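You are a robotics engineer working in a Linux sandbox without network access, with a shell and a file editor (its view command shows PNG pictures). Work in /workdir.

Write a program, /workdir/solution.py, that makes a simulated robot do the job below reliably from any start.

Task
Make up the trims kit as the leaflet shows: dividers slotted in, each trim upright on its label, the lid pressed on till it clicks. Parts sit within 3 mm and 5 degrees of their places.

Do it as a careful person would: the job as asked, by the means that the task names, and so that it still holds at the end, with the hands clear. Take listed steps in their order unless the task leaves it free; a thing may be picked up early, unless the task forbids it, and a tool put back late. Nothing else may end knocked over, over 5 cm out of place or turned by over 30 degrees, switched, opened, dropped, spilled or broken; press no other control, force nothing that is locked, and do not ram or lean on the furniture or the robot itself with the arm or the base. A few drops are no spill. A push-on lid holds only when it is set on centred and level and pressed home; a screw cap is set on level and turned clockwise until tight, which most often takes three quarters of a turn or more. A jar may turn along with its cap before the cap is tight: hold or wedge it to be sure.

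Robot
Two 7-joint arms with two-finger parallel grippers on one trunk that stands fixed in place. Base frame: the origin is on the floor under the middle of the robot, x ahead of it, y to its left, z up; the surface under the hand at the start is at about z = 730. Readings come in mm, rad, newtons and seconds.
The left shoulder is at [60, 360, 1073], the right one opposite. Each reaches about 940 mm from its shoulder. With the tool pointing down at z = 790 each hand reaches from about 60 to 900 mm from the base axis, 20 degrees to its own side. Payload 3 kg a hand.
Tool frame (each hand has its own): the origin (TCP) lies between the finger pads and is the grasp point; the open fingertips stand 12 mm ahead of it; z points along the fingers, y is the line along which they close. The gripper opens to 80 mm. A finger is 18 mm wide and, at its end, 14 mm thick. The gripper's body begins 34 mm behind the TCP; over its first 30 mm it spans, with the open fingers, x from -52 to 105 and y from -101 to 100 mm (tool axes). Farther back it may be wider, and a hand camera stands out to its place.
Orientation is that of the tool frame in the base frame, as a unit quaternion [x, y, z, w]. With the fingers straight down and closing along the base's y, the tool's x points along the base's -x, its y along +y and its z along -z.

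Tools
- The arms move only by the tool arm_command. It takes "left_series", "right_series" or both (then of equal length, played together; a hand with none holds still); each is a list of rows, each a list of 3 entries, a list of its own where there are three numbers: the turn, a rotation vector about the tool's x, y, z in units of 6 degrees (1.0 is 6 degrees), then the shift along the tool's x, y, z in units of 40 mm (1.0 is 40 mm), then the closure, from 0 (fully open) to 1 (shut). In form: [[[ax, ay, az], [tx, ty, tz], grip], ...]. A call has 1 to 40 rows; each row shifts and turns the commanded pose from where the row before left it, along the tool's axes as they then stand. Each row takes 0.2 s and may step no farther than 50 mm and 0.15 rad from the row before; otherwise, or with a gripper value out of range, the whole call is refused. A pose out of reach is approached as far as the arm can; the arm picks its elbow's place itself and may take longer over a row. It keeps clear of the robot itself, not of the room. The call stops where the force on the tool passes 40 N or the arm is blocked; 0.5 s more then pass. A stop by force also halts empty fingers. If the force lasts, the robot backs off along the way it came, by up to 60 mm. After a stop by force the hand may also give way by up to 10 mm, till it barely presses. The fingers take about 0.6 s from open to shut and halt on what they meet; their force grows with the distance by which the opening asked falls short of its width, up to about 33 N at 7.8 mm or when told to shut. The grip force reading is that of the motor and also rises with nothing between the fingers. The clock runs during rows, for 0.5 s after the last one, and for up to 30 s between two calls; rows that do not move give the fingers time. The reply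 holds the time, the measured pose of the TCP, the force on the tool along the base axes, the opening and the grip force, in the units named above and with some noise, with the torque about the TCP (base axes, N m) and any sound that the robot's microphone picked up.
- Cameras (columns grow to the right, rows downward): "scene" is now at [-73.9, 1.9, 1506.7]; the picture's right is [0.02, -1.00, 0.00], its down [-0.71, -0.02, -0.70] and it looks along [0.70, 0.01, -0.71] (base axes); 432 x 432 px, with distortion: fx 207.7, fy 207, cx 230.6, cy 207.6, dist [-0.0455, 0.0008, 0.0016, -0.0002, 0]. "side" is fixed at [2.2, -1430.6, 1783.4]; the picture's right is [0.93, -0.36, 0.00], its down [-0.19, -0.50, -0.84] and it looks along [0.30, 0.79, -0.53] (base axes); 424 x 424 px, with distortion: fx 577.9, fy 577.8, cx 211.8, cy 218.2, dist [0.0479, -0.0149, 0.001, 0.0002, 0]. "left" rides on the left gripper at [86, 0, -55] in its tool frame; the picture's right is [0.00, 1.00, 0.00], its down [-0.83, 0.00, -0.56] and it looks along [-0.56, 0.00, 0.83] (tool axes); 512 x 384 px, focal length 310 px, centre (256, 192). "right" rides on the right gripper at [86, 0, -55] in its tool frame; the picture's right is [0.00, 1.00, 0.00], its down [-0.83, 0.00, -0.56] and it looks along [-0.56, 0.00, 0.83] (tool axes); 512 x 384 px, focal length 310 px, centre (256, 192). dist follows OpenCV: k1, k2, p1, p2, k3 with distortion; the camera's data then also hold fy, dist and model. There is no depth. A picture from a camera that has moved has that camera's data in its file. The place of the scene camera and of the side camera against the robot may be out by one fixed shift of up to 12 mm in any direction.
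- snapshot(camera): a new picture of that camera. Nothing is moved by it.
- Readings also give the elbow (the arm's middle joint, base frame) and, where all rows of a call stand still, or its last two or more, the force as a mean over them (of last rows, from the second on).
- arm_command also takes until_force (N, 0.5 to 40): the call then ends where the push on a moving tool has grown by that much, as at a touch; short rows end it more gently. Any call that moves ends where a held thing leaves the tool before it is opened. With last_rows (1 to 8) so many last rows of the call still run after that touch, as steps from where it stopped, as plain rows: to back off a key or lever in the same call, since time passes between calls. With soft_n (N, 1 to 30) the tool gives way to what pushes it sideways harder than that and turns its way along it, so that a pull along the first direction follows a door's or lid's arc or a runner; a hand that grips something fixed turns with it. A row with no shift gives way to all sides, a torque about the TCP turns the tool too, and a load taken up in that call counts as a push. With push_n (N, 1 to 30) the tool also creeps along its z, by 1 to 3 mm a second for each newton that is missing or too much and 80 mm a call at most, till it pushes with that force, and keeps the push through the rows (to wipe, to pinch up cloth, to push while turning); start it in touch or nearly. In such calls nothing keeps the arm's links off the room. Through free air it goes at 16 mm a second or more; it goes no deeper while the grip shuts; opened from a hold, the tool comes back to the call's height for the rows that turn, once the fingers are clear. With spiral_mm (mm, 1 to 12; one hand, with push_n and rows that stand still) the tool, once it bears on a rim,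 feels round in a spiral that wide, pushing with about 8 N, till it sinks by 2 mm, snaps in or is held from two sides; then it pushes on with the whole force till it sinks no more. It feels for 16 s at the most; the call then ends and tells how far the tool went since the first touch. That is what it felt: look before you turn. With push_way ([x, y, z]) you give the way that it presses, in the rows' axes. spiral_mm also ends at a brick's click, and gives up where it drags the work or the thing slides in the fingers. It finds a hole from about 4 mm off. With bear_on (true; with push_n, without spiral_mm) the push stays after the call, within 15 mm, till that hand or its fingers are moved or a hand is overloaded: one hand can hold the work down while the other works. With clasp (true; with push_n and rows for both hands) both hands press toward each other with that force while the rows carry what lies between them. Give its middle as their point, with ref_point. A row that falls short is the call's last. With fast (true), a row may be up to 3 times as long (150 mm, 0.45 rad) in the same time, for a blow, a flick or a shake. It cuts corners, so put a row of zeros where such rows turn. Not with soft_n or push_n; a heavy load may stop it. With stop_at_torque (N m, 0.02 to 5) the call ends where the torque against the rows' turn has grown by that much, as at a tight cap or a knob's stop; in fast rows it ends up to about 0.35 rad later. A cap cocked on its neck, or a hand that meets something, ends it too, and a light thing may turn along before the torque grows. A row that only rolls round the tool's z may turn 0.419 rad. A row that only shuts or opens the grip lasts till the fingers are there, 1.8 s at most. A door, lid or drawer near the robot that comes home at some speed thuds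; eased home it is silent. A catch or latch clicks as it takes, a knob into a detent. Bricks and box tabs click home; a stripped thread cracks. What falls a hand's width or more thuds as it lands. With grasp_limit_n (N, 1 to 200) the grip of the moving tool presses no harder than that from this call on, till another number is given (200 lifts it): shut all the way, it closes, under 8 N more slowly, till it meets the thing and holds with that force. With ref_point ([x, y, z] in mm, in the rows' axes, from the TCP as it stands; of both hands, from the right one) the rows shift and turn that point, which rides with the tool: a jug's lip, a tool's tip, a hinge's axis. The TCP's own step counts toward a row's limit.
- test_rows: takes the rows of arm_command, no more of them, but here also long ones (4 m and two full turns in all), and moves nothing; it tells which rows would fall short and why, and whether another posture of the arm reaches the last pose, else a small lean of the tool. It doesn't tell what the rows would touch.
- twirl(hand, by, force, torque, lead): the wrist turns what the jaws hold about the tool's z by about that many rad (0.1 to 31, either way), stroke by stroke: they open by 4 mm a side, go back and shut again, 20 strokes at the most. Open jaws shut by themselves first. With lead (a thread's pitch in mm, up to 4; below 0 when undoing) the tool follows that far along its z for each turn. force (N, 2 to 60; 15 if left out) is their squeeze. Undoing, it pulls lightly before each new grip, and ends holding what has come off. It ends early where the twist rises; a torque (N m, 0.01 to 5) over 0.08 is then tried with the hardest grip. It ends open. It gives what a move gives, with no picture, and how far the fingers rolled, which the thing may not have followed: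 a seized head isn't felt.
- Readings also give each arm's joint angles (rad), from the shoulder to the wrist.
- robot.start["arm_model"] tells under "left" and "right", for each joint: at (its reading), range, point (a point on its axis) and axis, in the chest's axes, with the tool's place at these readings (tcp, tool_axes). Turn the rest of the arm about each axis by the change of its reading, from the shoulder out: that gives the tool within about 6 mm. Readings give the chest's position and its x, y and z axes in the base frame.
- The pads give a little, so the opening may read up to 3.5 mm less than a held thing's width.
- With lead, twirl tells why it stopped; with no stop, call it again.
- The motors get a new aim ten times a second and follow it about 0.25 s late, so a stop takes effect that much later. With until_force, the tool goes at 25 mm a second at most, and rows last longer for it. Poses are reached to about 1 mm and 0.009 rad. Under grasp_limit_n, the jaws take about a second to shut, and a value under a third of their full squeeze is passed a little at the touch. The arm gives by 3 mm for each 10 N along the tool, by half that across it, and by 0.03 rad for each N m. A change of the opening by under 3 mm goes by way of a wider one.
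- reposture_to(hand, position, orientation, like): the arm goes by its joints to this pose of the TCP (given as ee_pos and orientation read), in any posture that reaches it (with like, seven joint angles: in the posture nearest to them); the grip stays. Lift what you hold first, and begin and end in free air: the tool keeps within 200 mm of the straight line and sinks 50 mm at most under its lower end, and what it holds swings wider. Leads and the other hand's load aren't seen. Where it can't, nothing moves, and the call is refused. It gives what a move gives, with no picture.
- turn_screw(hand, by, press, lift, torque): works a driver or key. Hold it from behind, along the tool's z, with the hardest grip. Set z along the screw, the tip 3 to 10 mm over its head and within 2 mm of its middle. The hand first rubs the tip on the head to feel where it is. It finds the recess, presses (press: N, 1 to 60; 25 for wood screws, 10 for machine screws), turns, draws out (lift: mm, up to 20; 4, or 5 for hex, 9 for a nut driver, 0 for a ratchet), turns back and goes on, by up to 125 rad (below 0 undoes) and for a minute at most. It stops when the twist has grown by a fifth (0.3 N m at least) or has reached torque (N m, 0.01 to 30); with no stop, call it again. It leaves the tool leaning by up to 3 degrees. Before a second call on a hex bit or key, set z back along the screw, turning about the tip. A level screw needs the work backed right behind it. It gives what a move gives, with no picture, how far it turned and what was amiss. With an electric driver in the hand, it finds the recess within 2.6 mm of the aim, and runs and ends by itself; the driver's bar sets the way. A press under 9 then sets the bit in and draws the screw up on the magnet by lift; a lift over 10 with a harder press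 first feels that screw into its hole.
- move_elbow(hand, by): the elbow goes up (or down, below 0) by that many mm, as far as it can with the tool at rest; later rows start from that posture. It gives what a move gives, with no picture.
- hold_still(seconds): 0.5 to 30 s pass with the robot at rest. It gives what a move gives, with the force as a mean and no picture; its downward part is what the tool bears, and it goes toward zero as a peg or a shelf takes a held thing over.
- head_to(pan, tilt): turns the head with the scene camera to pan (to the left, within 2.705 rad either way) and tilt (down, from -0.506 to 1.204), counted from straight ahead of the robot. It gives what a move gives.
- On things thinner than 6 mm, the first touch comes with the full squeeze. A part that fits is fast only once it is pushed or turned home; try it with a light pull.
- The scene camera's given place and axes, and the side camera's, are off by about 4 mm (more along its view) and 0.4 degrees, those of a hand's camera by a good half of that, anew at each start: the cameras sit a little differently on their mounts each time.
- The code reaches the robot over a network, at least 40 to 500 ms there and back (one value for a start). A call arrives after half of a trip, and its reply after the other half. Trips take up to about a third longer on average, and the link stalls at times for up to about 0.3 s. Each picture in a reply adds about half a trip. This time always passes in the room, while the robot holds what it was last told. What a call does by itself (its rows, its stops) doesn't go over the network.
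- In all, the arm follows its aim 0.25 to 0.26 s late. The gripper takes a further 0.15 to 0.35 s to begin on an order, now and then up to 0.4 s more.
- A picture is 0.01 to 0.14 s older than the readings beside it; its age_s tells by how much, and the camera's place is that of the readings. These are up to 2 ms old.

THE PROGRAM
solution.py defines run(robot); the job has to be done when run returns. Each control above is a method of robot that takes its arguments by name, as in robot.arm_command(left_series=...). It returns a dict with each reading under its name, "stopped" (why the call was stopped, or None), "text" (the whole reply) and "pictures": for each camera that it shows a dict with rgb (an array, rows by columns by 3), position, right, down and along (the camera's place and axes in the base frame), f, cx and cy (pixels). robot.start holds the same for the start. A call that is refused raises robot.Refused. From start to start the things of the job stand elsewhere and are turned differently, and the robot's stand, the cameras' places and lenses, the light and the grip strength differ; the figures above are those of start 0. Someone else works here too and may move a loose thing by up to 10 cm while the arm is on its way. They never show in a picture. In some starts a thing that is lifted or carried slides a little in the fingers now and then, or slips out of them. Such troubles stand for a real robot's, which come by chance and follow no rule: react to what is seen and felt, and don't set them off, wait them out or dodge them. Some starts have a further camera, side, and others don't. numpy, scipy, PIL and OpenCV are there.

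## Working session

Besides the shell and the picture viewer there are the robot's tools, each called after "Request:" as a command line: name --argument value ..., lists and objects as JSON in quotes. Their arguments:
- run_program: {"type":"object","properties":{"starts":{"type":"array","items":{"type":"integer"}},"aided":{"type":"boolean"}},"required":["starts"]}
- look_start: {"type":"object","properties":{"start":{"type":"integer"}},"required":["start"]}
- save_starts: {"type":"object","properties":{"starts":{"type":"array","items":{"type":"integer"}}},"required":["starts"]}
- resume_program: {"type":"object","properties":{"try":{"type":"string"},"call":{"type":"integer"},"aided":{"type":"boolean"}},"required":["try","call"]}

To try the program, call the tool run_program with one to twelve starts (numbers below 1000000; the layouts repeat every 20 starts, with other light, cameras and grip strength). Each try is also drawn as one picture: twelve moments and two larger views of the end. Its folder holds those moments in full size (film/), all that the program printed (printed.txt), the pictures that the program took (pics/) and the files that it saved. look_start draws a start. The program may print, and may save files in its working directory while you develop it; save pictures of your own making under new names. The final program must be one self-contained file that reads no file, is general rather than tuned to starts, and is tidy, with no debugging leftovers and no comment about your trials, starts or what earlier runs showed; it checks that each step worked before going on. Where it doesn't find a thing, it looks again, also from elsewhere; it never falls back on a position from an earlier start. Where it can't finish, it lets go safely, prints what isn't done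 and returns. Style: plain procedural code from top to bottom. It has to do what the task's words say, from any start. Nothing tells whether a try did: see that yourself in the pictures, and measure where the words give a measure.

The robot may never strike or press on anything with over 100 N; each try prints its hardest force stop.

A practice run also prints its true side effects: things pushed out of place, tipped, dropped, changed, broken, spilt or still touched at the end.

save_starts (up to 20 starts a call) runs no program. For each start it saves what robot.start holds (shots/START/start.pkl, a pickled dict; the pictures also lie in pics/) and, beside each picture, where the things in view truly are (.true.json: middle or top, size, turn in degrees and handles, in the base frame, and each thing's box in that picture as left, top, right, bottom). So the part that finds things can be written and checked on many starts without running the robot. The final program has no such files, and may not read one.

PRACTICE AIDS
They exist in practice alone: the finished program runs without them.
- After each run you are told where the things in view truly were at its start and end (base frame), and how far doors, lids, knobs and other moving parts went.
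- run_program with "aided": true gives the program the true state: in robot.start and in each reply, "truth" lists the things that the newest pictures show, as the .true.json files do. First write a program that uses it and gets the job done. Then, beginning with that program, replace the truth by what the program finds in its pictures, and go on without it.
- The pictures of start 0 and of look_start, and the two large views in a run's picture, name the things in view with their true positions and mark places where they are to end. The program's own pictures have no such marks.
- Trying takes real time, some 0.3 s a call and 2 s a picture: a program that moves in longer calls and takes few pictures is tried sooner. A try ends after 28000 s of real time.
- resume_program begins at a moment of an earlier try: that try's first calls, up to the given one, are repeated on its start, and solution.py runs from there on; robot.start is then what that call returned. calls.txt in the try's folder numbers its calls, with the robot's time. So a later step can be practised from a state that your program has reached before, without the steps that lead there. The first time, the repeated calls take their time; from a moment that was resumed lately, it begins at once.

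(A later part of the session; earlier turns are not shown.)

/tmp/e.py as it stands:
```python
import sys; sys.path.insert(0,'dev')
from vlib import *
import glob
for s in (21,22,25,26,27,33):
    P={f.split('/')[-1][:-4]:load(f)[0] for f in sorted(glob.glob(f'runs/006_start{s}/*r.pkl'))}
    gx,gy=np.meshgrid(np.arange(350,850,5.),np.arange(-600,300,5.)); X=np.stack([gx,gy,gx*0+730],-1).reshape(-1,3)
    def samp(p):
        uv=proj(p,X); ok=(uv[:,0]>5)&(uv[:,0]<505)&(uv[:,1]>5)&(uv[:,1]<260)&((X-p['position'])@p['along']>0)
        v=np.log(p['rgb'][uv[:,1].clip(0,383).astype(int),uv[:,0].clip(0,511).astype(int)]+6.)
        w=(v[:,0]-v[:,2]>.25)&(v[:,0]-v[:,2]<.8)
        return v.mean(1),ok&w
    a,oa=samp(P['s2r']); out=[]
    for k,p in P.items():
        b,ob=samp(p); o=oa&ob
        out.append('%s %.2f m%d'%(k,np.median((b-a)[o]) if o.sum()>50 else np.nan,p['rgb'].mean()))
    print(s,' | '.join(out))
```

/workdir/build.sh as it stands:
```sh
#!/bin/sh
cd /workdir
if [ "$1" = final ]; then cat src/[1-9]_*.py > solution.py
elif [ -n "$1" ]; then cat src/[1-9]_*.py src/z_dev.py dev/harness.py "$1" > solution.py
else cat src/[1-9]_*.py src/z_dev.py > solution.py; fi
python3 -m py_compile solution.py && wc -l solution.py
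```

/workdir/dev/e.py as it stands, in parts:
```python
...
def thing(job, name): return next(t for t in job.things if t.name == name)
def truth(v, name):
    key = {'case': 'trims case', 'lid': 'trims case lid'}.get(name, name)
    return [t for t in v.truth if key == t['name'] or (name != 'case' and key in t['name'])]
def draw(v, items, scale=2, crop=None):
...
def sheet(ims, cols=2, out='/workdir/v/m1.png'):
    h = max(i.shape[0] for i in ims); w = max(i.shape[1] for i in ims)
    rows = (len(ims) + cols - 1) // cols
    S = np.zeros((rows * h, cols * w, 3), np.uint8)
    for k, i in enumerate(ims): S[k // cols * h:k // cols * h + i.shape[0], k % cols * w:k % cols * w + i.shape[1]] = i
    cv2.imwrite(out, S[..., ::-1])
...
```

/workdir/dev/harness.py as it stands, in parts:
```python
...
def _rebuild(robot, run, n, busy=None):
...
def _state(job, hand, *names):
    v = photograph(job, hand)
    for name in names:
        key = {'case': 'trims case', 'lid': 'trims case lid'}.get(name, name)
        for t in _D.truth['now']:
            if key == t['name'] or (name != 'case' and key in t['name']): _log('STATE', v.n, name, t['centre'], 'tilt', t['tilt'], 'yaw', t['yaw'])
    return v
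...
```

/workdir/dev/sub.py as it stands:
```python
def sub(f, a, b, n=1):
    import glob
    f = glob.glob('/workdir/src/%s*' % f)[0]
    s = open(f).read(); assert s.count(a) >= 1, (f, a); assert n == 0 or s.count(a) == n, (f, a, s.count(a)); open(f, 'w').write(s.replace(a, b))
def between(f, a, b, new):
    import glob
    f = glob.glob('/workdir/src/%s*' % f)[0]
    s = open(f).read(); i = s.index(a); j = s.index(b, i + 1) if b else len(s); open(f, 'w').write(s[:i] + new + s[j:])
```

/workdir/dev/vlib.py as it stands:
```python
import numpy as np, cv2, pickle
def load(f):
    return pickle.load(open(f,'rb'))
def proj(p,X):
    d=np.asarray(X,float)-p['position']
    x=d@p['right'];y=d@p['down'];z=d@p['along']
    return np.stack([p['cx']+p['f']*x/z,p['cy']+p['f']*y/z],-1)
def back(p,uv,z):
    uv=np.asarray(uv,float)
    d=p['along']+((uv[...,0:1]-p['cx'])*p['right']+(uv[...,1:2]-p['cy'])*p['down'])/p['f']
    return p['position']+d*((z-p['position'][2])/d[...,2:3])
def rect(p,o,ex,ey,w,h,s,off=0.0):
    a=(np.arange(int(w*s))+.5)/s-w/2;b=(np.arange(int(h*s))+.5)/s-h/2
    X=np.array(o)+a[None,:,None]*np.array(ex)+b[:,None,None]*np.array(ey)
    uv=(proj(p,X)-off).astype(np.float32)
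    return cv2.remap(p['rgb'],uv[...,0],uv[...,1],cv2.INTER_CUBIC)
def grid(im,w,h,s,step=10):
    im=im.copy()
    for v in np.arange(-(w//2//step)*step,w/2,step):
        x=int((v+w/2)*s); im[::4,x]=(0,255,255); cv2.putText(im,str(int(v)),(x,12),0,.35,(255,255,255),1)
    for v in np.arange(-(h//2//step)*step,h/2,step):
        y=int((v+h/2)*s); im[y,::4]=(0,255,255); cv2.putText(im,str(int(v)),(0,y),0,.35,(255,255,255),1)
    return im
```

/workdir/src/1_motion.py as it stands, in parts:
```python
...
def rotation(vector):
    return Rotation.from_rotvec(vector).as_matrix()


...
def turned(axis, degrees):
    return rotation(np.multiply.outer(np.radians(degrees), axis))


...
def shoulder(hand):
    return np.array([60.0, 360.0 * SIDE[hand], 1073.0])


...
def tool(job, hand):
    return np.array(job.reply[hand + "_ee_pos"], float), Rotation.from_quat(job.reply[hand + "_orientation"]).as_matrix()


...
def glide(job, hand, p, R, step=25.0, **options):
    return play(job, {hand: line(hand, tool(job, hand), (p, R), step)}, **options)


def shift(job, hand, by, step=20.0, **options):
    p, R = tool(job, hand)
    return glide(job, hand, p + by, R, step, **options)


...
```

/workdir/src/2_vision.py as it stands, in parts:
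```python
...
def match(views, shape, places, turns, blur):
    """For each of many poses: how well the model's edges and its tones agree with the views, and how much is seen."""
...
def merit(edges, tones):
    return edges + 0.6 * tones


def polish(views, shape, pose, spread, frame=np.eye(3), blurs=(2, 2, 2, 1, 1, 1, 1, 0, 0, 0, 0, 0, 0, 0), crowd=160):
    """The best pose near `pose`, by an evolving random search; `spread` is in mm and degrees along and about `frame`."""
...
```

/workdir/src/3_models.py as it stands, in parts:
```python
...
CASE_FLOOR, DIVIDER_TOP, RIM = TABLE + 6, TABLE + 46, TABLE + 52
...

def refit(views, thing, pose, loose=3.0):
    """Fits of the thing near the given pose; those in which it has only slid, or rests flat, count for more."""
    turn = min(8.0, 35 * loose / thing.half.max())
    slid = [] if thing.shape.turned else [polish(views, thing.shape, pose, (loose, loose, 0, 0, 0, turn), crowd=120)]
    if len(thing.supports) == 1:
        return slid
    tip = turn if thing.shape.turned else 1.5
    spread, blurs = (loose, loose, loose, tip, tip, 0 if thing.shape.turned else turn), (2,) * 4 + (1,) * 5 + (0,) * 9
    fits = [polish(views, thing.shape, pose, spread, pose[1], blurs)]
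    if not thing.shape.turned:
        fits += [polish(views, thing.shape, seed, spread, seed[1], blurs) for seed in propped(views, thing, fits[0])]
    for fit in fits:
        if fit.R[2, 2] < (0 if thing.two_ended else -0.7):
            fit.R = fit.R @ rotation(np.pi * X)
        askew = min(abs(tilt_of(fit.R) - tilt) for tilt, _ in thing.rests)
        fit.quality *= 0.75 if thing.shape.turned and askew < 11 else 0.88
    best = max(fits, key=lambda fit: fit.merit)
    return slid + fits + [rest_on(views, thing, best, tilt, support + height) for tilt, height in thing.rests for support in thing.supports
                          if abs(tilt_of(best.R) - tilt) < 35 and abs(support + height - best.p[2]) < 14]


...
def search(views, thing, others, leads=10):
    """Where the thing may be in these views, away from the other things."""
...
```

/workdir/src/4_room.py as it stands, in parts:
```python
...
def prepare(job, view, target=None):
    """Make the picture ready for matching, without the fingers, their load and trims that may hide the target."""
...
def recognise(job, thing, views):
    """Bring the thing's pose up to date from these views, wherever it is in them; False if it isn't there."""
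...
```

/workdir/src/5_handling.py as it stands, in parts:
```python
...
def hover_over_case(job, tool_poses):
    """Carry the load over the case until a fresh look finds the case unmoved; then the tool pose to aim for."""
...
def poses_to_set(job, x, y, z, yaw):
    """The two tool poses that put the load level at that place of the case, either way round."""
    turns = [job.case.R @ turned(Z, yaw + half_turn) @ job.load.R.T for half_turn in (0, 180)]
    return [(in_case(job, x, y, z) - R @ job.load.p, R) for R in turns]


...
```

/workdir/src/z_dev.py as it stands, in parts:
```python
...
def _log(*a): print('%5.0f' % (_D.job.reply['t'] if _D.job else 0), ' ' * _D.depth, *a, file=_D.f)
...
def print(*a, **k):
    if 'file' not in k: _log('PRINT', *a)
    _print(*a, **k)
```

View /workdir/v/m1.png

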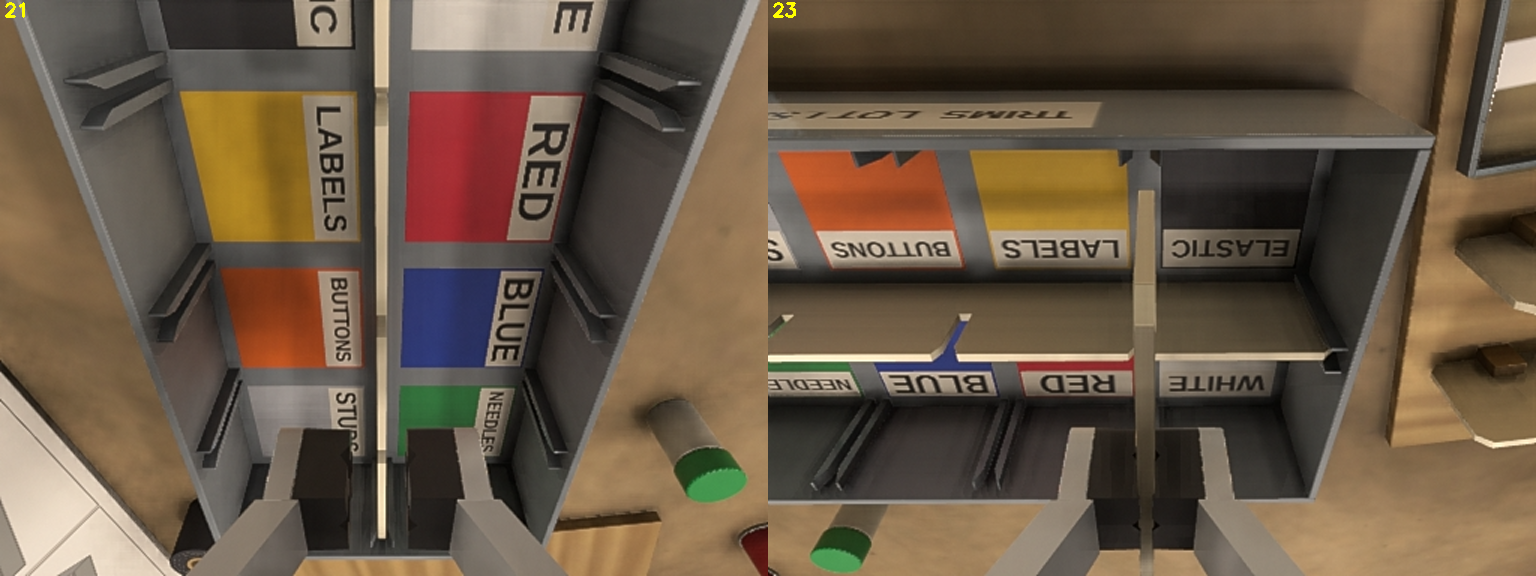

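```bash
cd /workdir; grep -n "snapshot" runs/022_start32/calls.txt | sed -n 21,24p; sed -n 78,92p runs/022_start32/calls.txt | cut -c1-200
cat > dev/x1.py <<'E'
def run(robot):
    job = _rebuild(robot, '022_start32', 23)
    hand = 'right'; d = job.load.thing
    x, yaw = d.slot
    def F(tag): 
        p, R = tool(job, hand)
        _log(tag, (p - job.case.p * (1, 1, 0)) @ job.case.R, 'F', np.array(job.reply[hand + '_force']) @ job.case.R, 'M', np.round(np.array(job.reply[hand + '_moment']) @ job.case.R, 2).tolist())
    for trial in range(2):
        p, R = hover_over_case(job, lambda: poses_to_set(job, x, 0, CASE_FLOOR + 20, yaw))
        load = job.load
        half_length = load.thing.half[0]
        along = R @ load.R[:, 0]
        along *= np.sign(along @ (shoulder(hand) - p))
        level = p + (RIM - 8 - CASE_FLOOR) * Z
        pivot = np.r_[(level + R @ load.p + half_length * along)[:2], RIM]
        def pose(s, a):
            tip = rotation(np.cross(Z, along) * 11 / half_length * s)
            return pivot + tip @ (level - pivot) + a * along, tip @ R
        push = 1.5 + half_length / 60
        _log('level', level, 'along', along @ job.case.R)
        q = pose(1, -5); glide(job, hand, q[0] + 20 * Z, q[1]); F('above')
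        glide(job, hand, *pose(1, -5), 3.0); F('dipped')
        for a in (-2, 0, 1, 2, push): glide(job, hand, *pose(1, a), 3.0); F('slide %.1f' % a)
        _state(job, hand, 'case')
        for s in (0.8, 0.6, 0.5, 0.4, 0.3, 0.2, 0.1, 0):
            glide(job, hand, *pose(s, push - 0.5), 3.0); F('level %.1f' % s)
        _state(job, hand, 'case', 'short')
        shift(job, hand, 30 * Z, 8.0)
E
./build.sh dev/x1.py
```

```text
60:60 121.3 s snapshot
78:78 151.7 s snapshot
88:88 165.0 s snapshot
95:95 176.0 s snapshot
78 151.7 s snapshot
79 152.0 s test_rows
80 152.8 s arm_command
81 155.6 s arm_command
82 156.4 s arm_command
83 157.2 s arm_command
84 157.9 s arm_command
85 158.9 s arm_command
86 160.9 s arm_command
87 164.9 s arm_command
88 165.0 s snapshot
89 166.4 s arm_command
90 169.0 s arm_command
91 170.8 s arm_command
92 172.9 s arm_command
1551 solution.py
```

Request:
resume_program --try "022_start32" --call 87 --aided true

```text
start 32: the program ran to its end; ended at 202 s after 40 calls; force stops 0; side effects: trims short1 is still touched; picture: runs/023_start32/film.png
truly, at the start (base frame, mm): trims case middle [714.0, -157.0, 756.0], turned 79.0 degrees; long divider middle [608.0, -455.0, 758.0], turned -90.0 degrees; short divider middle [641.0, -395.0, 758.0], turned -90.0 degrees; short divider middle [671.0, -515.0, 758.0], turned -90.0 degrees; short divider middle [701.0, -395.0, 758.0], turned -90.0 degrees; small white spool middle [468.0, 194.0, 749.0], turned 76.0 degrees; small red spool middle [519.0, 82.0, 749.0], turned -18.0 degrees; small blue spool middle [705.0, 122.0, 757.0], turned -46.0 degrees; needle tube middle [594.0, -45.0, 749.0], turned -177.0 degrees; elastic roll middle [840.0, -4.0, 745.0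], turned -83.0 degrees; size label roll middle [459.0, 53.0, 745.0], turned -141.0 degrees; orange button pot middle [570.0, 356.0, 748.0], turned 4.0 degrees; press stud tin middle [863.0, 208.0, 752.0], turned 128.0 degrees; trims case lid middle [801.0, -455.0, 752.0], turned -90.0 degrees; small pink spool middle [628.0, 209.0, 757.0], turned -90.0 degrees; purple button pot middle [703.0, 277.0, 756.0], turned -90.0 degrees
truly, at the end (base frame, mm): trims case middle [712.0, -161.0, 756.0], turned 79.0 degrees; long divider middle [712.0, -160.0, 756.0], turned -101.0 degrees; short divider middle [641.0, -395.0, 758.0], turned -90.0 degrees; short divider middle [700.0, -220.0, 824.0], turned -11.0 degrees; short divider middle [701.0, -395.0, 758.0], turned -90.0 degrees; small white spool middle [468.0, 194.0, 749.0], turned 76.0 degrees; small red spool middle [519.0, 82.0, 749.0], turned -18.0 degrees; small blue spool middle [705.0, 122.0, 757.0], turned -46.0 degrees; needle tube middle [594.0, -45.0, 749.0], turned -177.0 degrees; elastic roll middle [840.0, -4.0, 745.0], turned -83.0 degrees; size label roll middle [459.0, 53.0, 745.0], turned -141.0 degrees; orange button pot middle [570.0, 356.0, 748.0], turned 4.0 degrees; press stud tin middle [863.0, 208.0, 752.0], turned 128.0 degrees; trims case lid middle [801.0, -455.0, 752.0], turned -90.0 degrees; trims kit parts board middle [733.0, -455.0, 740.0], turned -90.0 degrees; trims kit leaflet middle [983.0, -140.0, 863.0], turned -90.0 degrees
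```

```bash
cd /workdir; sed 's/  */ /g' runs/023_start32/log.txt | cut -c1-150
```

```text
 167 inhand 1 TRUE [ 0.7 -0.5 0.2] tilt 0
 167 see case [1] True [ 714.1 -160.2 756. ] tilt 0 yaw 79.6 ['e0.70 t0.34 s0.52'] ERR [ 0.1 -0.2 0. ] tilt 0 yaw 80.0
 167 level [ 716.7 -222.8 809.3] along [ 0. 1. -0.]
 169 above [-61.3 -12.6 842.9] F [ 0.5 -0. -0.5] M [-0.02, -0.02, -0.01]
 171 dipped [-61.3 -12.7 822.5] F [0. 0. 1.2] M [0.0, 0.0, -0.02]
 172 slide -2.0 [-60.5 -10.2 822.5] F [0.1 0.6 0.1] M [0.0, 0.03, 0.0]
 173 slide 0.0 [-60.7 -7.8 821.4] F [-0.2 0.6 0.2] M [0.01, 0.03, 0.03]
 174 slide 1.0 [-61.5 -7.3 822.4] F [-0.4 -0.3 0.3] M [0.03, -0.03, 0.0]
 174 slide 2.0 [-61.8 -6.1 822.8] F [ 0.6 -2.4 -0.3] M [-0.04, 0.01, 0.0]
 175 slide 2.6 [-60.5 -6. 822.3] F [-0.9 -0.4 0.3] M [-0.01, -0.02, 0.02]
 175 STATE 2 case [713.0, -160.0, 756.0] tilt 0 yaw 79.0
 176 level 0.8 [-60.1 -7.6 819. ] F [-0.1 -0.8 0.4] M [-0.01, -0.01, -0.01]
 177 level 0.6 [-61.2 -8.7 817. ] F [ 0.1 0.2 -0.2] M [0.02, 0.01, 0.01]
 178 level 0.5 [-61.3 -9. 816. ] F [-0.8 -1.9 -0.1] M [-0.0, -0.03, 0.02]
 179 level 0.4 [-61.2 -9.4 814.9] F [-0.4 0.7 0.4] M [0.01, -0.03, 0.02]
 180 level 0.3 [-60.9 -10.7 812.4] F [-0.2 -0.3 -1.2] M [-0.0, 0.02, -0.01]
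 180 level 0.2 [-60.9 -10.9 812.4] F [-0.5 -0.6 -0.2] M [-0.01, -0.0, 0.02]
 181 level 0.1 [-61.5 -11.2 810.9] F [ 0.6 -0.6 -0.6] M [-0.03, 0.01, 0.01]
 182 level 0.0 [-60.4 -12.1 809.3] F [-0.5 0.6 0.3] M [-0.03, 0.02, -0.01]
 182 STATE 3 case [713.0, -160.0, 756.0] tilt 0 yaw 79.0
 182 STATE 3 short [641.0, -395.0, 758.0] tilt 0 yaw -90.0
 182 STATE 3 short [701.0, -219.0, 793.0] tilt 0 yaw -10.0
 182 STATE 3 short [701.0, -395.0, 758.0] tilt 0 yaw -90.0
 185 inhand 4 TRUE [ 0.5 -0.4 0.8] tilt 0
 185 see case [4] True [ 713. -160.3 756. ] tilt 0 yaw 79.3 ['e0.72 t0.35 s0.53'] ERR [-0. -0.3 0. ] tilt 0 yaw 79.0
 185 level [ 715.3 -222.8 809.3] along [0. 1. 0.]
 186 above [-61.5 -12.4 841.5] F [ 0. -0.2 -0.9] M [-0.01, 0.03, -0.01]
 189 dipped [-60.8 -14.1 822.3] F [-0.5 0. -0.8] M [-0.01, -0.01, 0.02]
 190 slide -2.0 [-61. -10.8 821.7] F [0.2 0.1 0.3] M [-0.03, 0.01, -0.01]
 191 slide 0.0 [-60.5 -8. 822.2] F [ 0.1 0.1 -0.3] M [0.01, 0.0, 0.02]
 192 slide 1.0 [-61.6 -7.2 822.7] F [-0.2 -0.2 -0.1] M [0.0, -0.01, -0.03]
 192 slide 2.0 [-60.4 -6.8 822.9] F [-0.4 -1.6 0.3] M [-0.02, 0.03, 0.05]
 193 slide 2.6 [-61.2 -5.7 821.1] F [-0.1 -1.2 1.4] M [-0.02, -0.02, -0.01]
 193 STATE 5 case [712.0, -161.0, 756.0] tilt 0 yaw 79.0
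 194 level 0.8 [-60.8 -7. 820. ] F [-0. 0.6 -0.6] M [-0.01, -0.04, -0.02]
 195 level 0.6 [-61.2 -9.2 817.1] F [-0.8 -0.4 -0.3] M [-0.02, -0.0, 0.01]
 196 level 0.5 [-61.4 -8.8 815.5] F [0. 0. 0.4] M [0.02, 0.02, -0.02]
 197 level 0.4 [-60.9 -9. 815.2] F [ 0.5 0.2 -0.6] M [0.03, 0.03, 0.02]
 197 level 0.3 [-60.9 -11.1 812.2] F [0.3 0.7 0.4] M [-0.04, 0.02, 0.03]
 198 level 0.2 [-61. -11.2 812.2] F [-0.5 0.2 -1. ] M [0.01, 0.02, -0.03]
 199 level 0.1 [-61. -11.2 809.9] F [ 0.2 -0.4 0.4] M [-0.02, -0.01, 0.03]
 200 level 0.0 [-60.5 -11.7 810.1] F [ 0.1 -0.5 0. ] M [0.01, -0.01, -0.03]
 200 STATE 6 case [712.0, -161.0, 756.0] tilt 0 yaw 79.0
 200 STATE 6 short [641.0, -395.0, 758.0] tilt 0 yaw -90.0
 200 STATE 6 short [700.0, -219.0, 794.0] tilt 0 yaw -11.0
 200 STATE 6 short [701.0, -395.0, 758.0] tilt 0 yaw -90.0
```

```bash
cd /workdir; awk '/SLOT_DIV/{f=1} f' runs/022_start34/log.txt | sed 's/  */ /g' | cut -c1-170 | head -16; python3 - <<'E'
import sys; sys.path.insert(0,'dev')
from e import *
ims=[]
for n in (22,23):
    job,v=load('022_start34',n)
    t=truth(v,'case')[0]; p=np.array(t['centre'],float); R=turned(Z,38.3)
    print(n, job.case.p, p)
    f=polish([v],job.case.shape,(p,R),(1,1,0,0,0,0.3)); print(f.p,f.edges,f.tones,f.share)
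    ims.append(draw(v,[(job.case.shape,job.case.p,job.case.R,(255,0,0)),(job.case.shape,f.p,f.R,(0,255,0))],1.5))
sheet(ims)
E
```

```text
 71 SLOT_DIVIDER long divider cpu 63 wall 288
 71 SLIDE_CASE cpu 63 wall 288
 71 plan 24 ('right', array([659.4, 117.7, 789. ]), 'lean 0 gap 18 cost 9', False)
 108 see case [19] True [723.9 81.6 756. ] tilt 0 yaw 36.9 ['e0.94 t0.53 s0.54'] ERR [-0.1 -0.4 0. ] tilt 0 yaw 37.0
 108 plan 24 ('right', array([659.3, 117.5, 789. ]), 'lean 0 gap 18 cost 9', False)
 123 see case [20] True [653.3 20.7 756. ] tilt 0 yaw 37.0 ['e0.90 t0.53 s0.54'] ERR [-0.7 -0.3 0. ] tilt 0 yaw 37.0
 123 plan 4 ('right', array([ 612.4, -295. , 773. ]), 'lean 0 gap 11 cost 7', False)
 129 see long divider [21] True [ 612.2 -295.1 758. ] tilt 0 yaw -90.5 ['e1.05 t0.46 s0.50'] ERR [ 0.2 -0.1 0. ] tilt 0 yaw -91.0
 129 plan 4 ('right', array([ 612.2, -295.1, 773. ]), 'lean 0 gap 11 cost 7', False)
 141 held long divider 2.5 [ 0.1 -0. 15. ] pitch 0.0
 146 inhand 22 TRUE [0. 0.6 0.3] tilt 0
 146 see case [22] True [632.3 -14.5 756. ] tilt 0 yaw 38.2 ['e0.65 t0.38 s0.40', 'e0.61 t0.25 s0.44'] ERR [8.3 7.5 0. ] tilt 0 yaw 38.0
 149 inhand 23 TRUE [-0.3 0. -0. ] tilt 0
 149 see case [23] True [631.1 -16.2 756. ] tilt 0 yaw 38.3 ['e0.55 t0.58 s0.46'] ERR [7.1 5.8 0. ] tilt 0 yaw 38.0
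 155 stop right [628.0, -18.7, 813.7] [-1.3, -0.6, 1.2] gap 2.5
 160 PRINT the long divider met the rim; trying again
22 [653.3  20.7 756. ] [624. -22. 756.]
[623.6 -21.4 756. ] 0.8254490480255247 0.47572888826069076 0.40211575875486383
23 [632.3 -14.5 756. ] [624. -22. 756.]
[624.  -21.9 756. ] 0.8634724469859575 0.5416244210548771 0.46218385214007784
```

View /workdir/v/m1.png

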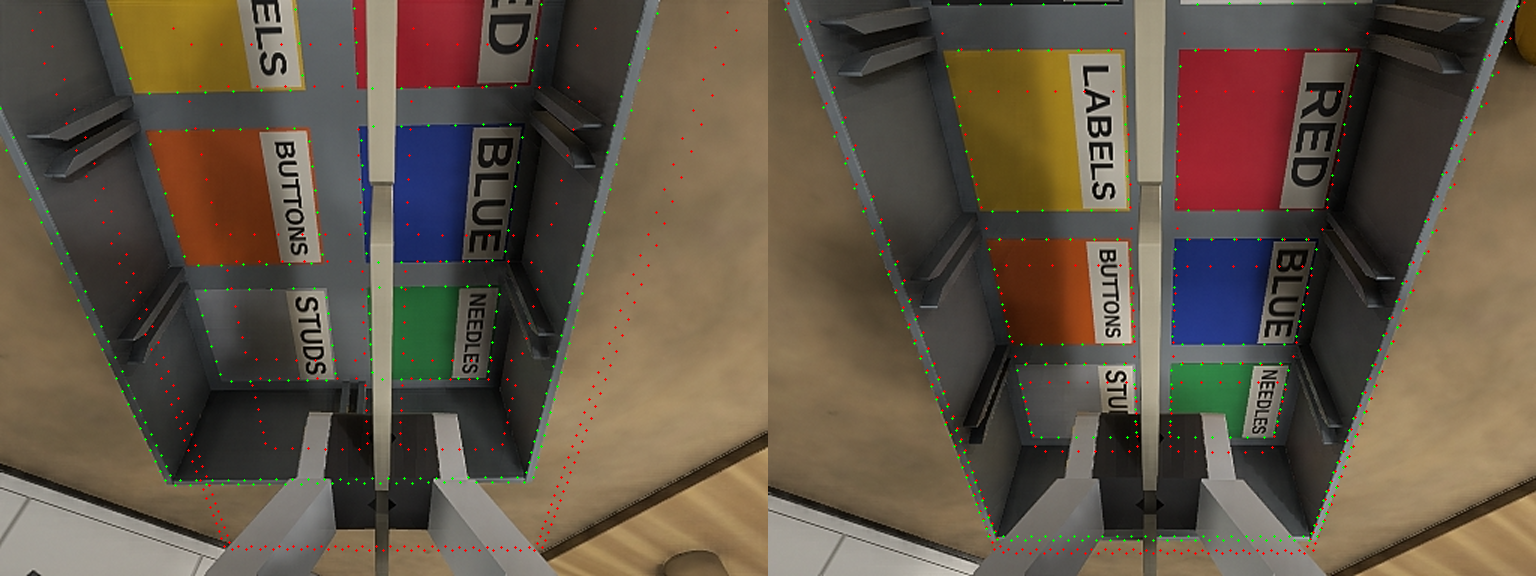

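```bash
cd /workdir; cat > dev/regress.py <<'E'
import sys,re,glob,os; sys.path.insert(0,'/workdir/dev')
from e import *
from multiprocessing import Pool
def one(a):
    run,n,name=a
    job,v=load(run,n)
    c=[t for t in job.things if t.name==name and not t.home] or [thing(job,name)]
    t=min(c,key=lambda t:np.linalg.norm(t.p-v.tool[0]) if t.p is not None else 0)
    v=prepare(job,v,t if name!='case' else None)
    ok=recognise(job,t,[v]); tr=truth(v,name)
    if not ok or not tr: return run,n,name,None
    return run,n,name,min((t.p-x['centre'] for x in tr),key=np.linalg.norm)
if __name__=='__main__':
    names=sys.argv[1].split(','); todo=[]
    for r in sys.argv[2:]:
      for d in sorted(glob.glob('/workdir/runs/%s*'%r)):
        for l in open(d+'/log.txt'):
            m=re.search(r' see (.*) \[(\d+)\] ',l)
            if m and any(k in m.group(1) for k in names): todo.append((os.path.basename(d),int(m.group(2)),m.group(1)))
    R=Pool(2).map(one,todo)
    E=np.array([np.linalg.norm(r[3]) for r in R if r[3] is not None]); print(len(R),'median',np.median(E),'p95',np.percentile(E,95))
    for r in R:
        if r[3] is None or np.linalg.norm(r[3])>2: print(*r)
E
time python3 dev/regress.py case,divider,lid 014 022 > v/base.txt; cat v/base.txt
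```

```text
multiprocessing.pool.RemoteTraceback: 
"""
Traceback (most recent call last):
  File "/workdir/dev/regress.py", line 9, in one
    v=prepare(job,v,t if name!='case' else None)
  File "<string>", line 704, in prepare
TypeError: unsupported operand type(s) for -: 'NoneType' and 'float'
"""

The above exception was the direct cause of the following exception:

Traceback (most recent call last):
  File "/workdir/dev/regress.py", line 20, in <module>
    R=Pool(2).map(one,todo)
TypeError: unsupported operand type(s) for -: 'NoneType' and 'float'

real	3m10.669s
user	5m31.352s
sys	0m12.901s
```

```bash
cd /workdir; sed -i "s/v=prepare(job,v,t if name!='case' else None)/v=prepare(job,v,t if name!='case' and t.p is not None else None)/" dev/regress.py; time python3 dev/regress.py case,divider,lid 022 > v/base.txt; cat v/base.txt
python3 - <<'E'
import sys; sys.path.insert(0,'dev')
from sub import *
sub('3','''    slid = [] if thing.shape.turned else [polish(views, thing.shape, pose, (loose, loose, 0, 0, 0, turn), crowd=120)]
''','''    slid = [] if thing.shape.turned else slide_about(views, thing, pose, (loose, loose, 0, 0, 0, turn))
''')
sub('3','''def refit(views''','''def slide_about(views, thing, pose, spread):
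    """A fit on the level, and a second one if the thing looks likelier farther along its length, where its edges repeat."""
    fit = polish(views, thing.shape, pose, spread, crowd=120)
    places = fit.p + np.outer(np.arange(-25, 26), fit.R[:, 0])
    best = places[merit(*match(views, thing.shape, places, np.tile(fit.R, (len(places), 1, 1)), 1)[:2]).argmax()]
    if np.linalg.norm(best - fit.p) < 3:
        return [fit]
    return [fit, polish(views, thing.shape, (best, fit.R), np.array(spread) / 3, blurs=(1, 1, 1, 0, 0, 0, 0, 0), crowd=80)]


def refit(views''')
E
time python3 dev/regress.py case,divider,lid 022
```

```text
226 median 0.5543869902415157 p95 1.2077342751905484
022_start17 63 lid [ 0.1 -2.3  2. ]
022_start19 75 lid [-0.   2.4 -2.6]
022_start32 22 short divider None
022_start34 23 case [7.1 5.8 0. ]
022_start34 24 case [6.7 6.  0. ]
022_start53 61 lid [-1.7 -1.5  2.5]
226 median 0.5300807181274461 p95 1.1880256710492212
022_start17 63 lid [ 0.1 -2.3  2. ]
022_start19 75 lid [-0.2 -2.2  2.3]
022_start32 22 short divider None
022_start53 61 lid [-1.7 -1.5  2.5]
real	1m40.950s
user	2m43.204s
sys	0m7.789s

real	1m39.715s
user	2m50.907s
sys	0m9.607s
```

```bash
cd /workdir; for s in 17 19 53 16; do echo == $s; awk '/PRESS_LID/{f=1} f' runs/022_start$s/log.txt | sed 's/  */ /g' | cut -c1-200; done
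```

```text
== 17
 657 PRESS_LID_ON lid cpu 130 wall 1060
 657 plan 390 ('right', array([ 799.2, -472.4, 761.9]), 'lean 3 gap 32 cost 0', False)
 663 see lid [63] True [ 800.1 -474.3 752. ] tilt 0 yaw -100.5 ['e0.59 t0.80 s0.40', 'e0.59 t0.80 s0.40'] ERR [ 0.1 -2.3 2. ] tilt 3 yaw 79.0
 663 plan 390 ('right', array([ 800.1, -474.3, 763.5]), 'lean 0 gap 32 cost 0', False)
 675 held lid 15.8 [-0. -0. 11.9] pitch 0.2
 680 inhand 64 TRUE [-2.6 0.1 2.8] tilt 2
 680 see case [64] True [622.9 -86.3 756. ] tilt 0 yaw -91.4 ['e0.59 t0.35 s0.41'] ERR [-0.1 -0.3 0. ] tilt 0 yaw -91.0
 684 stop right [623.1, -85.6, 807.5] [-0.4, 0.5, -1.1] gap 15.7
 686 FEEL_FOR_SEAT cpu 133 wall 1099
 686 REPLY ['the right tool went since the first touch: [-4.9, -4.3, 0.2]']
 703 REPLY ['heard: snap']
 703 stop right [618.8, -90.5, 803.5] [0.4, -0.6, -3.0] gap 15.7
 705 let go [618.8 -90.5 803.5] gap 15.7 -> 40.0
 712 PRINT The kit is made up and the lid has clicked on.
== 19
 812 PRESS_LID_ON lid cpu 136 wall 1254
 812 plan 390 ('right', array([ 801. , -454.5, 763.5]), 'lean 0 gap 32 cost 0', False)
 817 see lid [75] True [ 800.8 -457.3 754.3] tilt 3 yaw -89.9 ['e0.71 t0.81 s0.39', 'e0.70 t0.81 s0.39'] ERR [-0.2 -2.3 2.3] tilt 0 yaw -90.0
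 817 plan 390 ('right', array([ 801.4, -457.2, 765.8]), 'lean 3 gap 32 cost 0', False)
 830 held lid 15.5 [ 1.1 0. 12.4] pitch 0.2
 835 inhand 76 TRUE [-2.2 -0.6 2.8] tilt 3
 835 see case [76] True [ 630.7 -167.8 756. ] tilt 0 yaw -114.5 ['e0.72 t0.34 s0.41'] ERR [0.7 0.2 0. ] tilt 0 yaw -115.0
 839 stop right [631.2, -167.3, 807.7] [-0.2, 0.2, -0.8] gap 15.6
 841 FEEL_FOR_SEAT cpu 138 wall 1296
 841 REPLY ['the right tool went since the first touch: [3.5, -1.3, -2.8]']
 858 REPLY ['heard: snap']
 858 stop right [634.9, -168.5, 803.6] [-2.3, 0.9, -0.5] gap 15.6
 860 let go [ 634.9 -168.5 803.6] gap 15.6 -> 40.0
 867 PRINT The kit is made up and the lid has clicked on.
== 53
 658 PRESS_LID_ON lid cpu 129 wall 1053
 663 REPOSTURE left [-0.456, -0.312, 0.04, 2.695, 0.01, 0.756, -0.429] None
 665 plan 390 ('right', array([ 814.5, -371.9, 761.7]), 'lean 2 gap 32 cost 0', False)
 671 see lid [61] True [ 812.3 -372.5 752.5] tilt 2 yaw -159.1 ['e0.55 t0.73 s0.39', 'e0.55 t0.73 s0.39'] ERR [-1.7 -1.5 2.5] tilt 3 yaw -159.0
 671 plan 390 ('right', array([ 812.6, -372.3, 764. ]), 'lean 2 gap 32 cost 0', False)
 684 held lid 15.6 [ 0.5 0. 12. ] pitch 0.0
 690 inhand 62 TRUE [-2.6 0.3 3. ] tilt 2
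 690 see case [62] True [651.8 8.1 756. ] tilt 0 yaw -37.9 ['e0.59 t0.32 s0.40'] ERR [-0.2 0.1 0. ] tilt 0 yaw -38.0
 694 stop right [652.7, 8.0, 807.3] [2.6, -1.6, -1.6] gap 15.6
 696 FEEL_FOR_SEAT cpu 131 wall 1102
 696 REPLY ['the right tool went since the first touch: [-4.3, 5.5, -2.3]']
 714 REPLY ['heard: snap', 'stopped in row 8 (right hand): the force on the tool passed its limit at 40 N (the readings are from after the stop); the commanded pose is now the measured one']
 714 stop right [648.8, 13.5, 803.3] [-3.2, -1.8, 0.5] gap 15.5
 716 let go [648.8 13.5 803.3] gap 15.5 -> 40.0
 726 PRINT The kit is made up and the lid has clicked on.
== 16
 614 PRESS_LID_ON lid cpu 116 wall 983
 614 plan 390 ('right', array([ 750.4, -304.6, 763.5]), 'lean 0 gap 32 cost 0', False)
 620 see lid [61] True [ 751.1 -304.4 751.9] tilt 1 yaw -89.9 ['e0.61 t0.77 s0.39', 'e0.61 t0.77 s0.39'] ERR [ 0.1 0.6 -0.1] tilt 0 yaw -90.0
 620 plan 390 ('right', array([ 750.8, -304.4, 763.4]), 'lean 1 gap 32 cost 0', False)
 630 held lid 15.8 [-1. -0. 11.4] pitch 0.0
 635 inhand 62 TRUE [1. 0.2 0.6] tilt 1
 635 see case [62] True [472.9 -6.6 756. ] tilt 0 yaw 159.5 ['e0.59 t0.35 s0.40'] ERR [-0.1 0.4 0. ] tilt 0 yaw 160.0
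 639 stop right [473.9, -6.6, 801.5] [-0.5, 0.2, -0.2] gap 15.8
 642 REPLY ['heard: snap']
 642 stop right [473.7, -7.7, 800.3] [-2.3, 0.0, 0.2] gap 15.8
 645 let go [473.7 -7.7 800.3] gap 15.8 -> 40.0
 655 REPOSTURE right [-0.461, -0.312, 0.045, 2.695, 0.021, 0.759, -0.429] None
 657 PRINT The kit is made up and the lid has clicked on.
```

```bash
cd /workdir; awk '$1>=355 && $1<=440' runs/022_start16/log.txt | sed 's/  */ /g' | cut -c1-200; echo; awk '$1>=345 && $1<=520' runs/022_start19/log.txt | sed 's/  */ /g' | cut -c1-200;  echo; awk '$1>=610 && $1<=662' runs/022_start17/log.txt | sed 's/  */ /g' | cut -c1-200
```

```text
 361 see white spool [37] True [428.6 496.3 749. ] tilt 0 yaw 18.5 ['e0.82 t0.66 s0.70', 'e0.84 t0.66 s0.70'] ERR [0.6 0.3 0. ] tilt 0 yaw -86.0
 361 plan 2496 ('left', array([428.6, 496.3, 768.9]), 'lean 0 gap 46 cost 0', True)
 374 PRINT the fingers did not close on the white spool; trying again
 374 PLACE_TRIM white spool cpu 85 wall 663
 374 plan 2496 ('left', array([428.6, 496.3, 768.9]), 'lean 0 gap 46 cost 0', True)
 376 see white spool [38] True [523.5 494.3 745.5] tilt 35 yaw 169.5 ['e0.63 t0.35 s0.26', 'e0.23 t0.62 s0.28 x'] ERR [-2.5 0.3 -3.5] tilt 0 yaw -87.0
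 376 plan 564 ('left', array([519. , 496.1, 756.1]), 'lean 5 gap 46 cost 117', False)
 379 see white spool [39] True [526.2 493.8 749. ] tilt 0 yaw 169.2 ['e0.85 t0.50 s0.70', 'e0.48 t0.38 s0.62'] ERR [ 0.2 -0.2 0. ] tilt 0 yaw -87.0
 379 plan 2496 ('left', array([526.2, 493.8, 768.9]), 'lean 0 gap 46 cost 0', True)
 382 see white spool [40] True [526.4 493.7 749. ] tilt 0 yaw 169.2 ['e0.92 t0.53 s0.70', 'e0.97 t0.53 s0.70'] ERR [ 0.4 -0.3 0. ] tilt 0 yaw -87.0
 382 plan 2496 ('left', array([526.4, 493.7, 768.9]), 'lean 0 gap 46 cost 0', True)
 393 held white spool 26.9 [ 0.2 0. 19.9] pitch -0.2
 400 inhand 41 [ 0.2 0. 19.9] pitch -0.2 SEEN [ 0.1 0.4 -0.7] 0.7 m1.10 gap 26.9 TRUE [ 0.4 -0.1 0.3] tilt 1
 400 see case [41] True [473.4 -6.1 756. ] tilt 0 yaw 159.8 ['e0.61 t0.49 s0.32'] ERR [ 0.4 -0.1 0. ] tilt 0 yaw 160.0
 408 let go [547.9 -69.7 775.7] gap 26.9 -> 32.3
 412 see case [42] True [473.5 -6.3 756. ] tilt 0 yaw 159.8 ['e0.63 t0.53 s0.35'] ERR [ 0.5 -0.3 0. ] tilt 0 yaw 160.0
 412 off white spool [42] [0.2 0.3 0. ] ERR [ 0.1 -0.4 0. ] tilt 0 yaw -116.0
 412 PLACE_TRIM press stud tin cpu 91 wall 720
 418 plan 2496 ('right', array([743.6, -65.1, 764. ]), 'lean 0 gap 52 cost 0', True)
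 424 see press stud tin [43] True [743.9 -64.4 744. ] tilt 0 yaw 20.6 ['e0.65 t0.38 s0.83', 'e0.73 t0.38 s0.83'] ERR [-0.1 0.6 0. ] tilt 0 yaw 58.0
 424 plan 2496 ('right', array([743.9, -64.4, 764. ]), 'lean 0 gap 52 cost 0', True)
 436 held press stud tin 32.5 [-0. -0. 19.] pitch -0.3

 357 held blue spool 27.3 [-0.3 -0. 19.1] pitch 0.0
 361 inhand 36 [-0.3 -0. 19.1] pitch 0.0 SEEN [ 0.3 -0. -0.7] 0.5 m1.08 gap 27.3 TRUE [ 0.2 -0.1 0. ] tilt 0
 361 see case [36] True [ 707.8 -165.8 756. ] tilt 0 yaw -115.2 ['e0.73 t0.48 s0.48'] ERR [-0.2 -0.8 0. ] tilt 0 yaw -115.0
 372 let go [ 726.2 -208.5 775.2] gap 27.3 -> 32.3
 376 see case [37] True [ 707.7 -165.9 756. ] tilt 0 yaw -115.0 ['e0.80 t0.46 s0.52'] ERR [-0.3 -0.9 0. ] tilt 0 yaw -115.0
 376 off blue spool [37] [ 0.5 -0.5 0. ] ERR [-0.2 -0.4 0. ] tilt 0 yaw 0.0
 376 PLACE_TRIM red spool cpu 82 wall 657
 376 plan 280 None
 376 FIND_AGAIN right red spool cpu 82 wall 657
 379 see red spool [38] True [808.3 -2.7 744. ] tilt 90 yaw 100.7 ['e0.79 t0.64 s0.65', 'e0.64 t0.65 s0.65'] ERR [-0.7 -0.7 0. ] tilt 90 yaw 10.0
 379 plan 280 None
 379 SLIDE_CASE red spool cpu 83 wall 662
 379 plan 24 ('right', array([ 633.8, -164.5, 789. ]), 'lean 0 gap 18 cost 9', False)
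 384 see case [39] True [ 707.9 -165.3 756. ] tilt 0 yaw -115.0 ['e0.79 t0.49 s0.56'] ERR [-0.1 -0.3 0. ] tilt 0 yaw -115.0
 384 plan 24 ('right', array([ 634. , -163.9, 789. ]), 'lean 0 gap 18 cost 9', False)
 398 see case [40] True [ 632. -166.7 756. ] tilt 0 yaw -114.8 ['e0.71 t0.50 s0.57'] ERR [1. 0.3 0. ] tilt 0 yaw -115.0
 398 PRINT no hand can get at the red spool; trying again
 398 PLACE_TRIM red spool cpu 85 wall 692
 398 FIND_AGAIN right red spool cpu 85 wall 692
 402 see red spool [41] True [807.8 -1.8 744. ] tilt 90 yaw 99.8 ['e0.72 t0.62 s0.65', 'e0.72 t0.61 s0.65'] ERR [-1.2 0.2 0. ] tilt 90 yaw 10.0
 402 plan 280 ('right', array([805.8, -2.2, 747.5]), 'lean 30 gap 47 cost 307', False)
 408 see red spool [42] True [808.9 -2. 744. ] tilt 90 yaw -79.6 ['e0.82 t0.49 s0.49', 'e0.90 t0.51 s0.49'] ERR [-0.1 -0. 0. ] tilt 90 yaw 10.0
 408 plan 280 ('right', array([805.9, -2.6, 755.6]), 'lean 15 gap 54 cost 302', False)
 421 held red spool ENDWISE 37.8 [ 0.1 0. 11.7] pitch -180.0
 421 SET_DOWN red spool cpu 86 wall 720
 423 inhand 43 [ 0.1 0. 11.7] pitch -180.0 SEEN [ 0.2 -0. -0. ] 358.3 m0.99 gap 37.8 TRUE [-0.1 -0. 0. ] tilt 90
 423 plan 144 ('right', array([490.1, -90.1, 755.7]), 'lean 0 gap 58 cost 52', False)
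 428 inhand 44 [ 0.1 0. 11.7] pitch -180.0 SEEN [ 0.1 -0.1 -0. ] 15.9 m1.16 gap 37.8 TRUE [-0.2 -0.1 0.9] tilt 90
 430 stop right [490.4, -90.2, 756.3] [0.0, 0.5, -0.5] gap 37.8
 432 let go [490.4 -90.2 756.3] gap 37.8 -> 58.0
 435 PLACE_TRIM red spool cpu 87 wall 752
 435 plan 280 ('right', array([481. , -95.6, 747.5]), 'lean 45 gap 46 cost 139', False)
 448 see red spool [45] True [491.6 -87. 744. ] tilt 90 yaw 29.5 ['e0.73 t0.47 s0.65', 'e0.88 t0.48 s0.56'] ERR [-0.4 -0. 0. ] tilt 90 yaw -61.0
 448 plan 280 ('right', array([479.7, -93.7, 749.7]), 'lean 45 gap 46 cost 149', False)
 459 held red spool 27.3 [ 5.5 0. 13.5] pitch 44.7
 459 SET_DOWN red spool cpu 89 wall 776
 461 inhand 46 [ 5.5 0. 13.5] pitch 44.7 SEEN [ 0.8 0.1 -1.1] -1.3 m1.16 gap 27.3 TRUE [ 0.6 -0.3 -0.2] tilt 90
 461 plan 864 ('right', array([486.3, -90. , 764.8]), 'lean 37 gap 48 cost -71', False)
 471 JOINTS right [-0.791, 1.086, 1.295, 2.492, -2.176, 1.157, 1.941] short [ 3.4 -1.7 -0. ]
 471 inhand 47 [ 5.5 0. 13.5] pitch 44.7 SEEN [ 0.8 0. -0.9] -0.6 m1.18 gap 27.3 TRUE [ 0.2 -0.4 -0.4] tilt 8
 472 stop right [485.8, -88.3, 765.1] [0.8, 0.3, -0.4] gap 27.3
 475 let go [485.8 -88.3 765.1] gap 27.3 -> 48.0
 478 PLACE_TRIM red spool cpu 90 wall 801
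 478 plan 1620 ('right', array([490.6, -88.3, 759. ]), 'lean 8 gap 46 cost 103', False)
 484 JOINTS right [-0.766, 1.4, 1.388, 2.136, -1.381, 1.361, 1.332] short [-0.2 -0.4 0.8]
 485 see red spool [48] True [485.9 -98.4 749. ] tilt 0 yaw -0.3 ['e0.88 t0.73 s0.64', 'e0.88 t0.73 s0.64'] ERR [-0.1 -0.4 0. ] tilt 0 yaw 90.0
 485 plan 2496 ('right', array([485.9, -98.4, 768.9]), 'lean 0 gap 46 cost 0', True)
 492 JOINTS right [-0.841, 1.412, 1.422, 2.264, -1.539, 1.358, 0.099] short [0.8 2.6 0. ]
 492 see red spool [49] True [486. -97.9 749. ] tilt 0 yaw -0.3 ['e0.82 t0.64 s0.64', 'e0.82 t0.65 s0.64'] ERR [-0. 0.1 0. ] tilt 0 yaw 90.0
 492 plan 2496 ('right', array([486. , -97.9, 768.9]), 'lean 0 gap 46 cost 0', True)
 506 held red spool 26.6 [-0.8 0. 20.4] pitch -0.3
 510 JOINTS right [-0.7, 1.374, 1.363, 1.73, -1.403, 1.337, 0.541] short [-0.6 -2.7 2.6]
 510 inhand 50 [-0.8 0. 20.4] pitch -0.3 SEEN [ 0.3 -0.3 -0.6] 0.6 m1.22 gap 26.6 TRUE [ 0.7 -0.1 -0.3] tilt 1
 510 see case [50] True [ 631.7 -166.9 756. ] tilt 0 yaw -115.0 ['e0.71 t0.51 s0.42'] ERR [0.7 0.1 0. ] tilt 0 yaw -115.0

 612 held elastic roll 32.3 [ 0.1 -0. 20.8] pitch -0.2
 616 inhand 58 [ 0.1 -0. 20.8] pitch -0.2 SEEN [ 0.3 -0.4 -0.1] -0.1 m1.20 gap 32.3 TRUE [ 0.9 -0. 0.3] tilt 1
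 616 see case [58] True [623.5 -85.5 756. ] tilt 0 yaw -92.1 ['e0.61 t0.35 s0.44'] ERR [-0.5 -0.5 0. ] tilt 0 yaw -92.0
 625 let go [593.1 7. 777. ] gap 32.3 -> 36.2
 629 see case [59] True [622.5 -85.7 756. ] tilt 0 yaw -91.5 ['e0.56 t0.37 s0.57'] ERR [-0.5 -0.7 0. ] tilt 0 yaw -91.0
 629 off elastic roll [59] [-0.5 1.7 0. ] ERR [-0.4 -0.5 0. ] tilt 0 yaw -64.0
 638 stop left [590.8, 9.2, 778.2] [0.8, 0.1, 0.8] gap 0.0
 641 fingertips [590.6 8.5 766. ] 765.7
 646 see case [60] True [622.8 -85.5 756. ] tilt 0 yaw -91.4 ['e0.54 t0.41 s0.41'] ERR [-0.2 0.5 0. ] tilt 0 yaw -91.0
 646 off elastic roll [60] [-0.4 -0.1 0. ] ERR [-0.2 -0.1 0. ] tilt 0 yaw -64.0
 646 CHECK_TRIMS case cpu 129 wall 1048
 655 see case [61] True [622.9 -85.5 756. ] tilt 0 yaw -91.4 ['e0.79 t0.50 s0.68'] ERR [-0.1 0.5 0. ] tilt 0 yaw -91.0
 655 off needle tube [61] [ 0.2 -0.2 0. ] ERR [ 0.6 -0.2 0.5] tilt 0 yaw -81.0
 655 off blue spool [61] [-0.1 -0.5 0. ] ERR [-0.2 -0.4 0. ] tilt 0 yaw -155.0
 655 off red spool [61] [-0.7 -0.5 0. ] ERR [-0.2 0.7 0. ] tilt 0 yaw -113.0
 655 off white spool [61] [-0.4 -0.3 0. ] ERR [0.6 1.1 0. ] tilt 0 yaw -103.0
 655 off press stud tin [61] [0.3 0.9 0. ] ERR [0.2 0.5 0. ] tilt 0 yaw 87.0
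 655 off orange button pot [61] [-1. -0.8 0. ] ERR [-0.7 0. 0. ] tilt 0 yaw 56.0
 655 off size label roll [61] [0.3 0.1 0. ] ERR [ 0.2 -0.1 0. ] tilt 0 yaw -32.0
 655 off elastic roll [61] [19.6 -7.6 0. ] ERR [20. -7.6 0. ] tilt 0 yaw -64.0
 657 see case [62] True [622.8 -86. 756. ] tilt 0 yaw -91.4 ['e0.81 t0.56 s0.49'] ERR [-0.2 -0. 0. ] tilt 0 yaw -91.0
 657 off elastic roll [62] [-0.3 0.8 0. ] ERR [-0. 0.3 0. ] tilt 0 yaw -64.0
 657 PRESS_LID_ON lid cpu 130 wall 1060
 657 plan 390 ('right', array([ 799.2, -472.4, 761.9]), 'lean 3 gap 32 cost 0', False)
```

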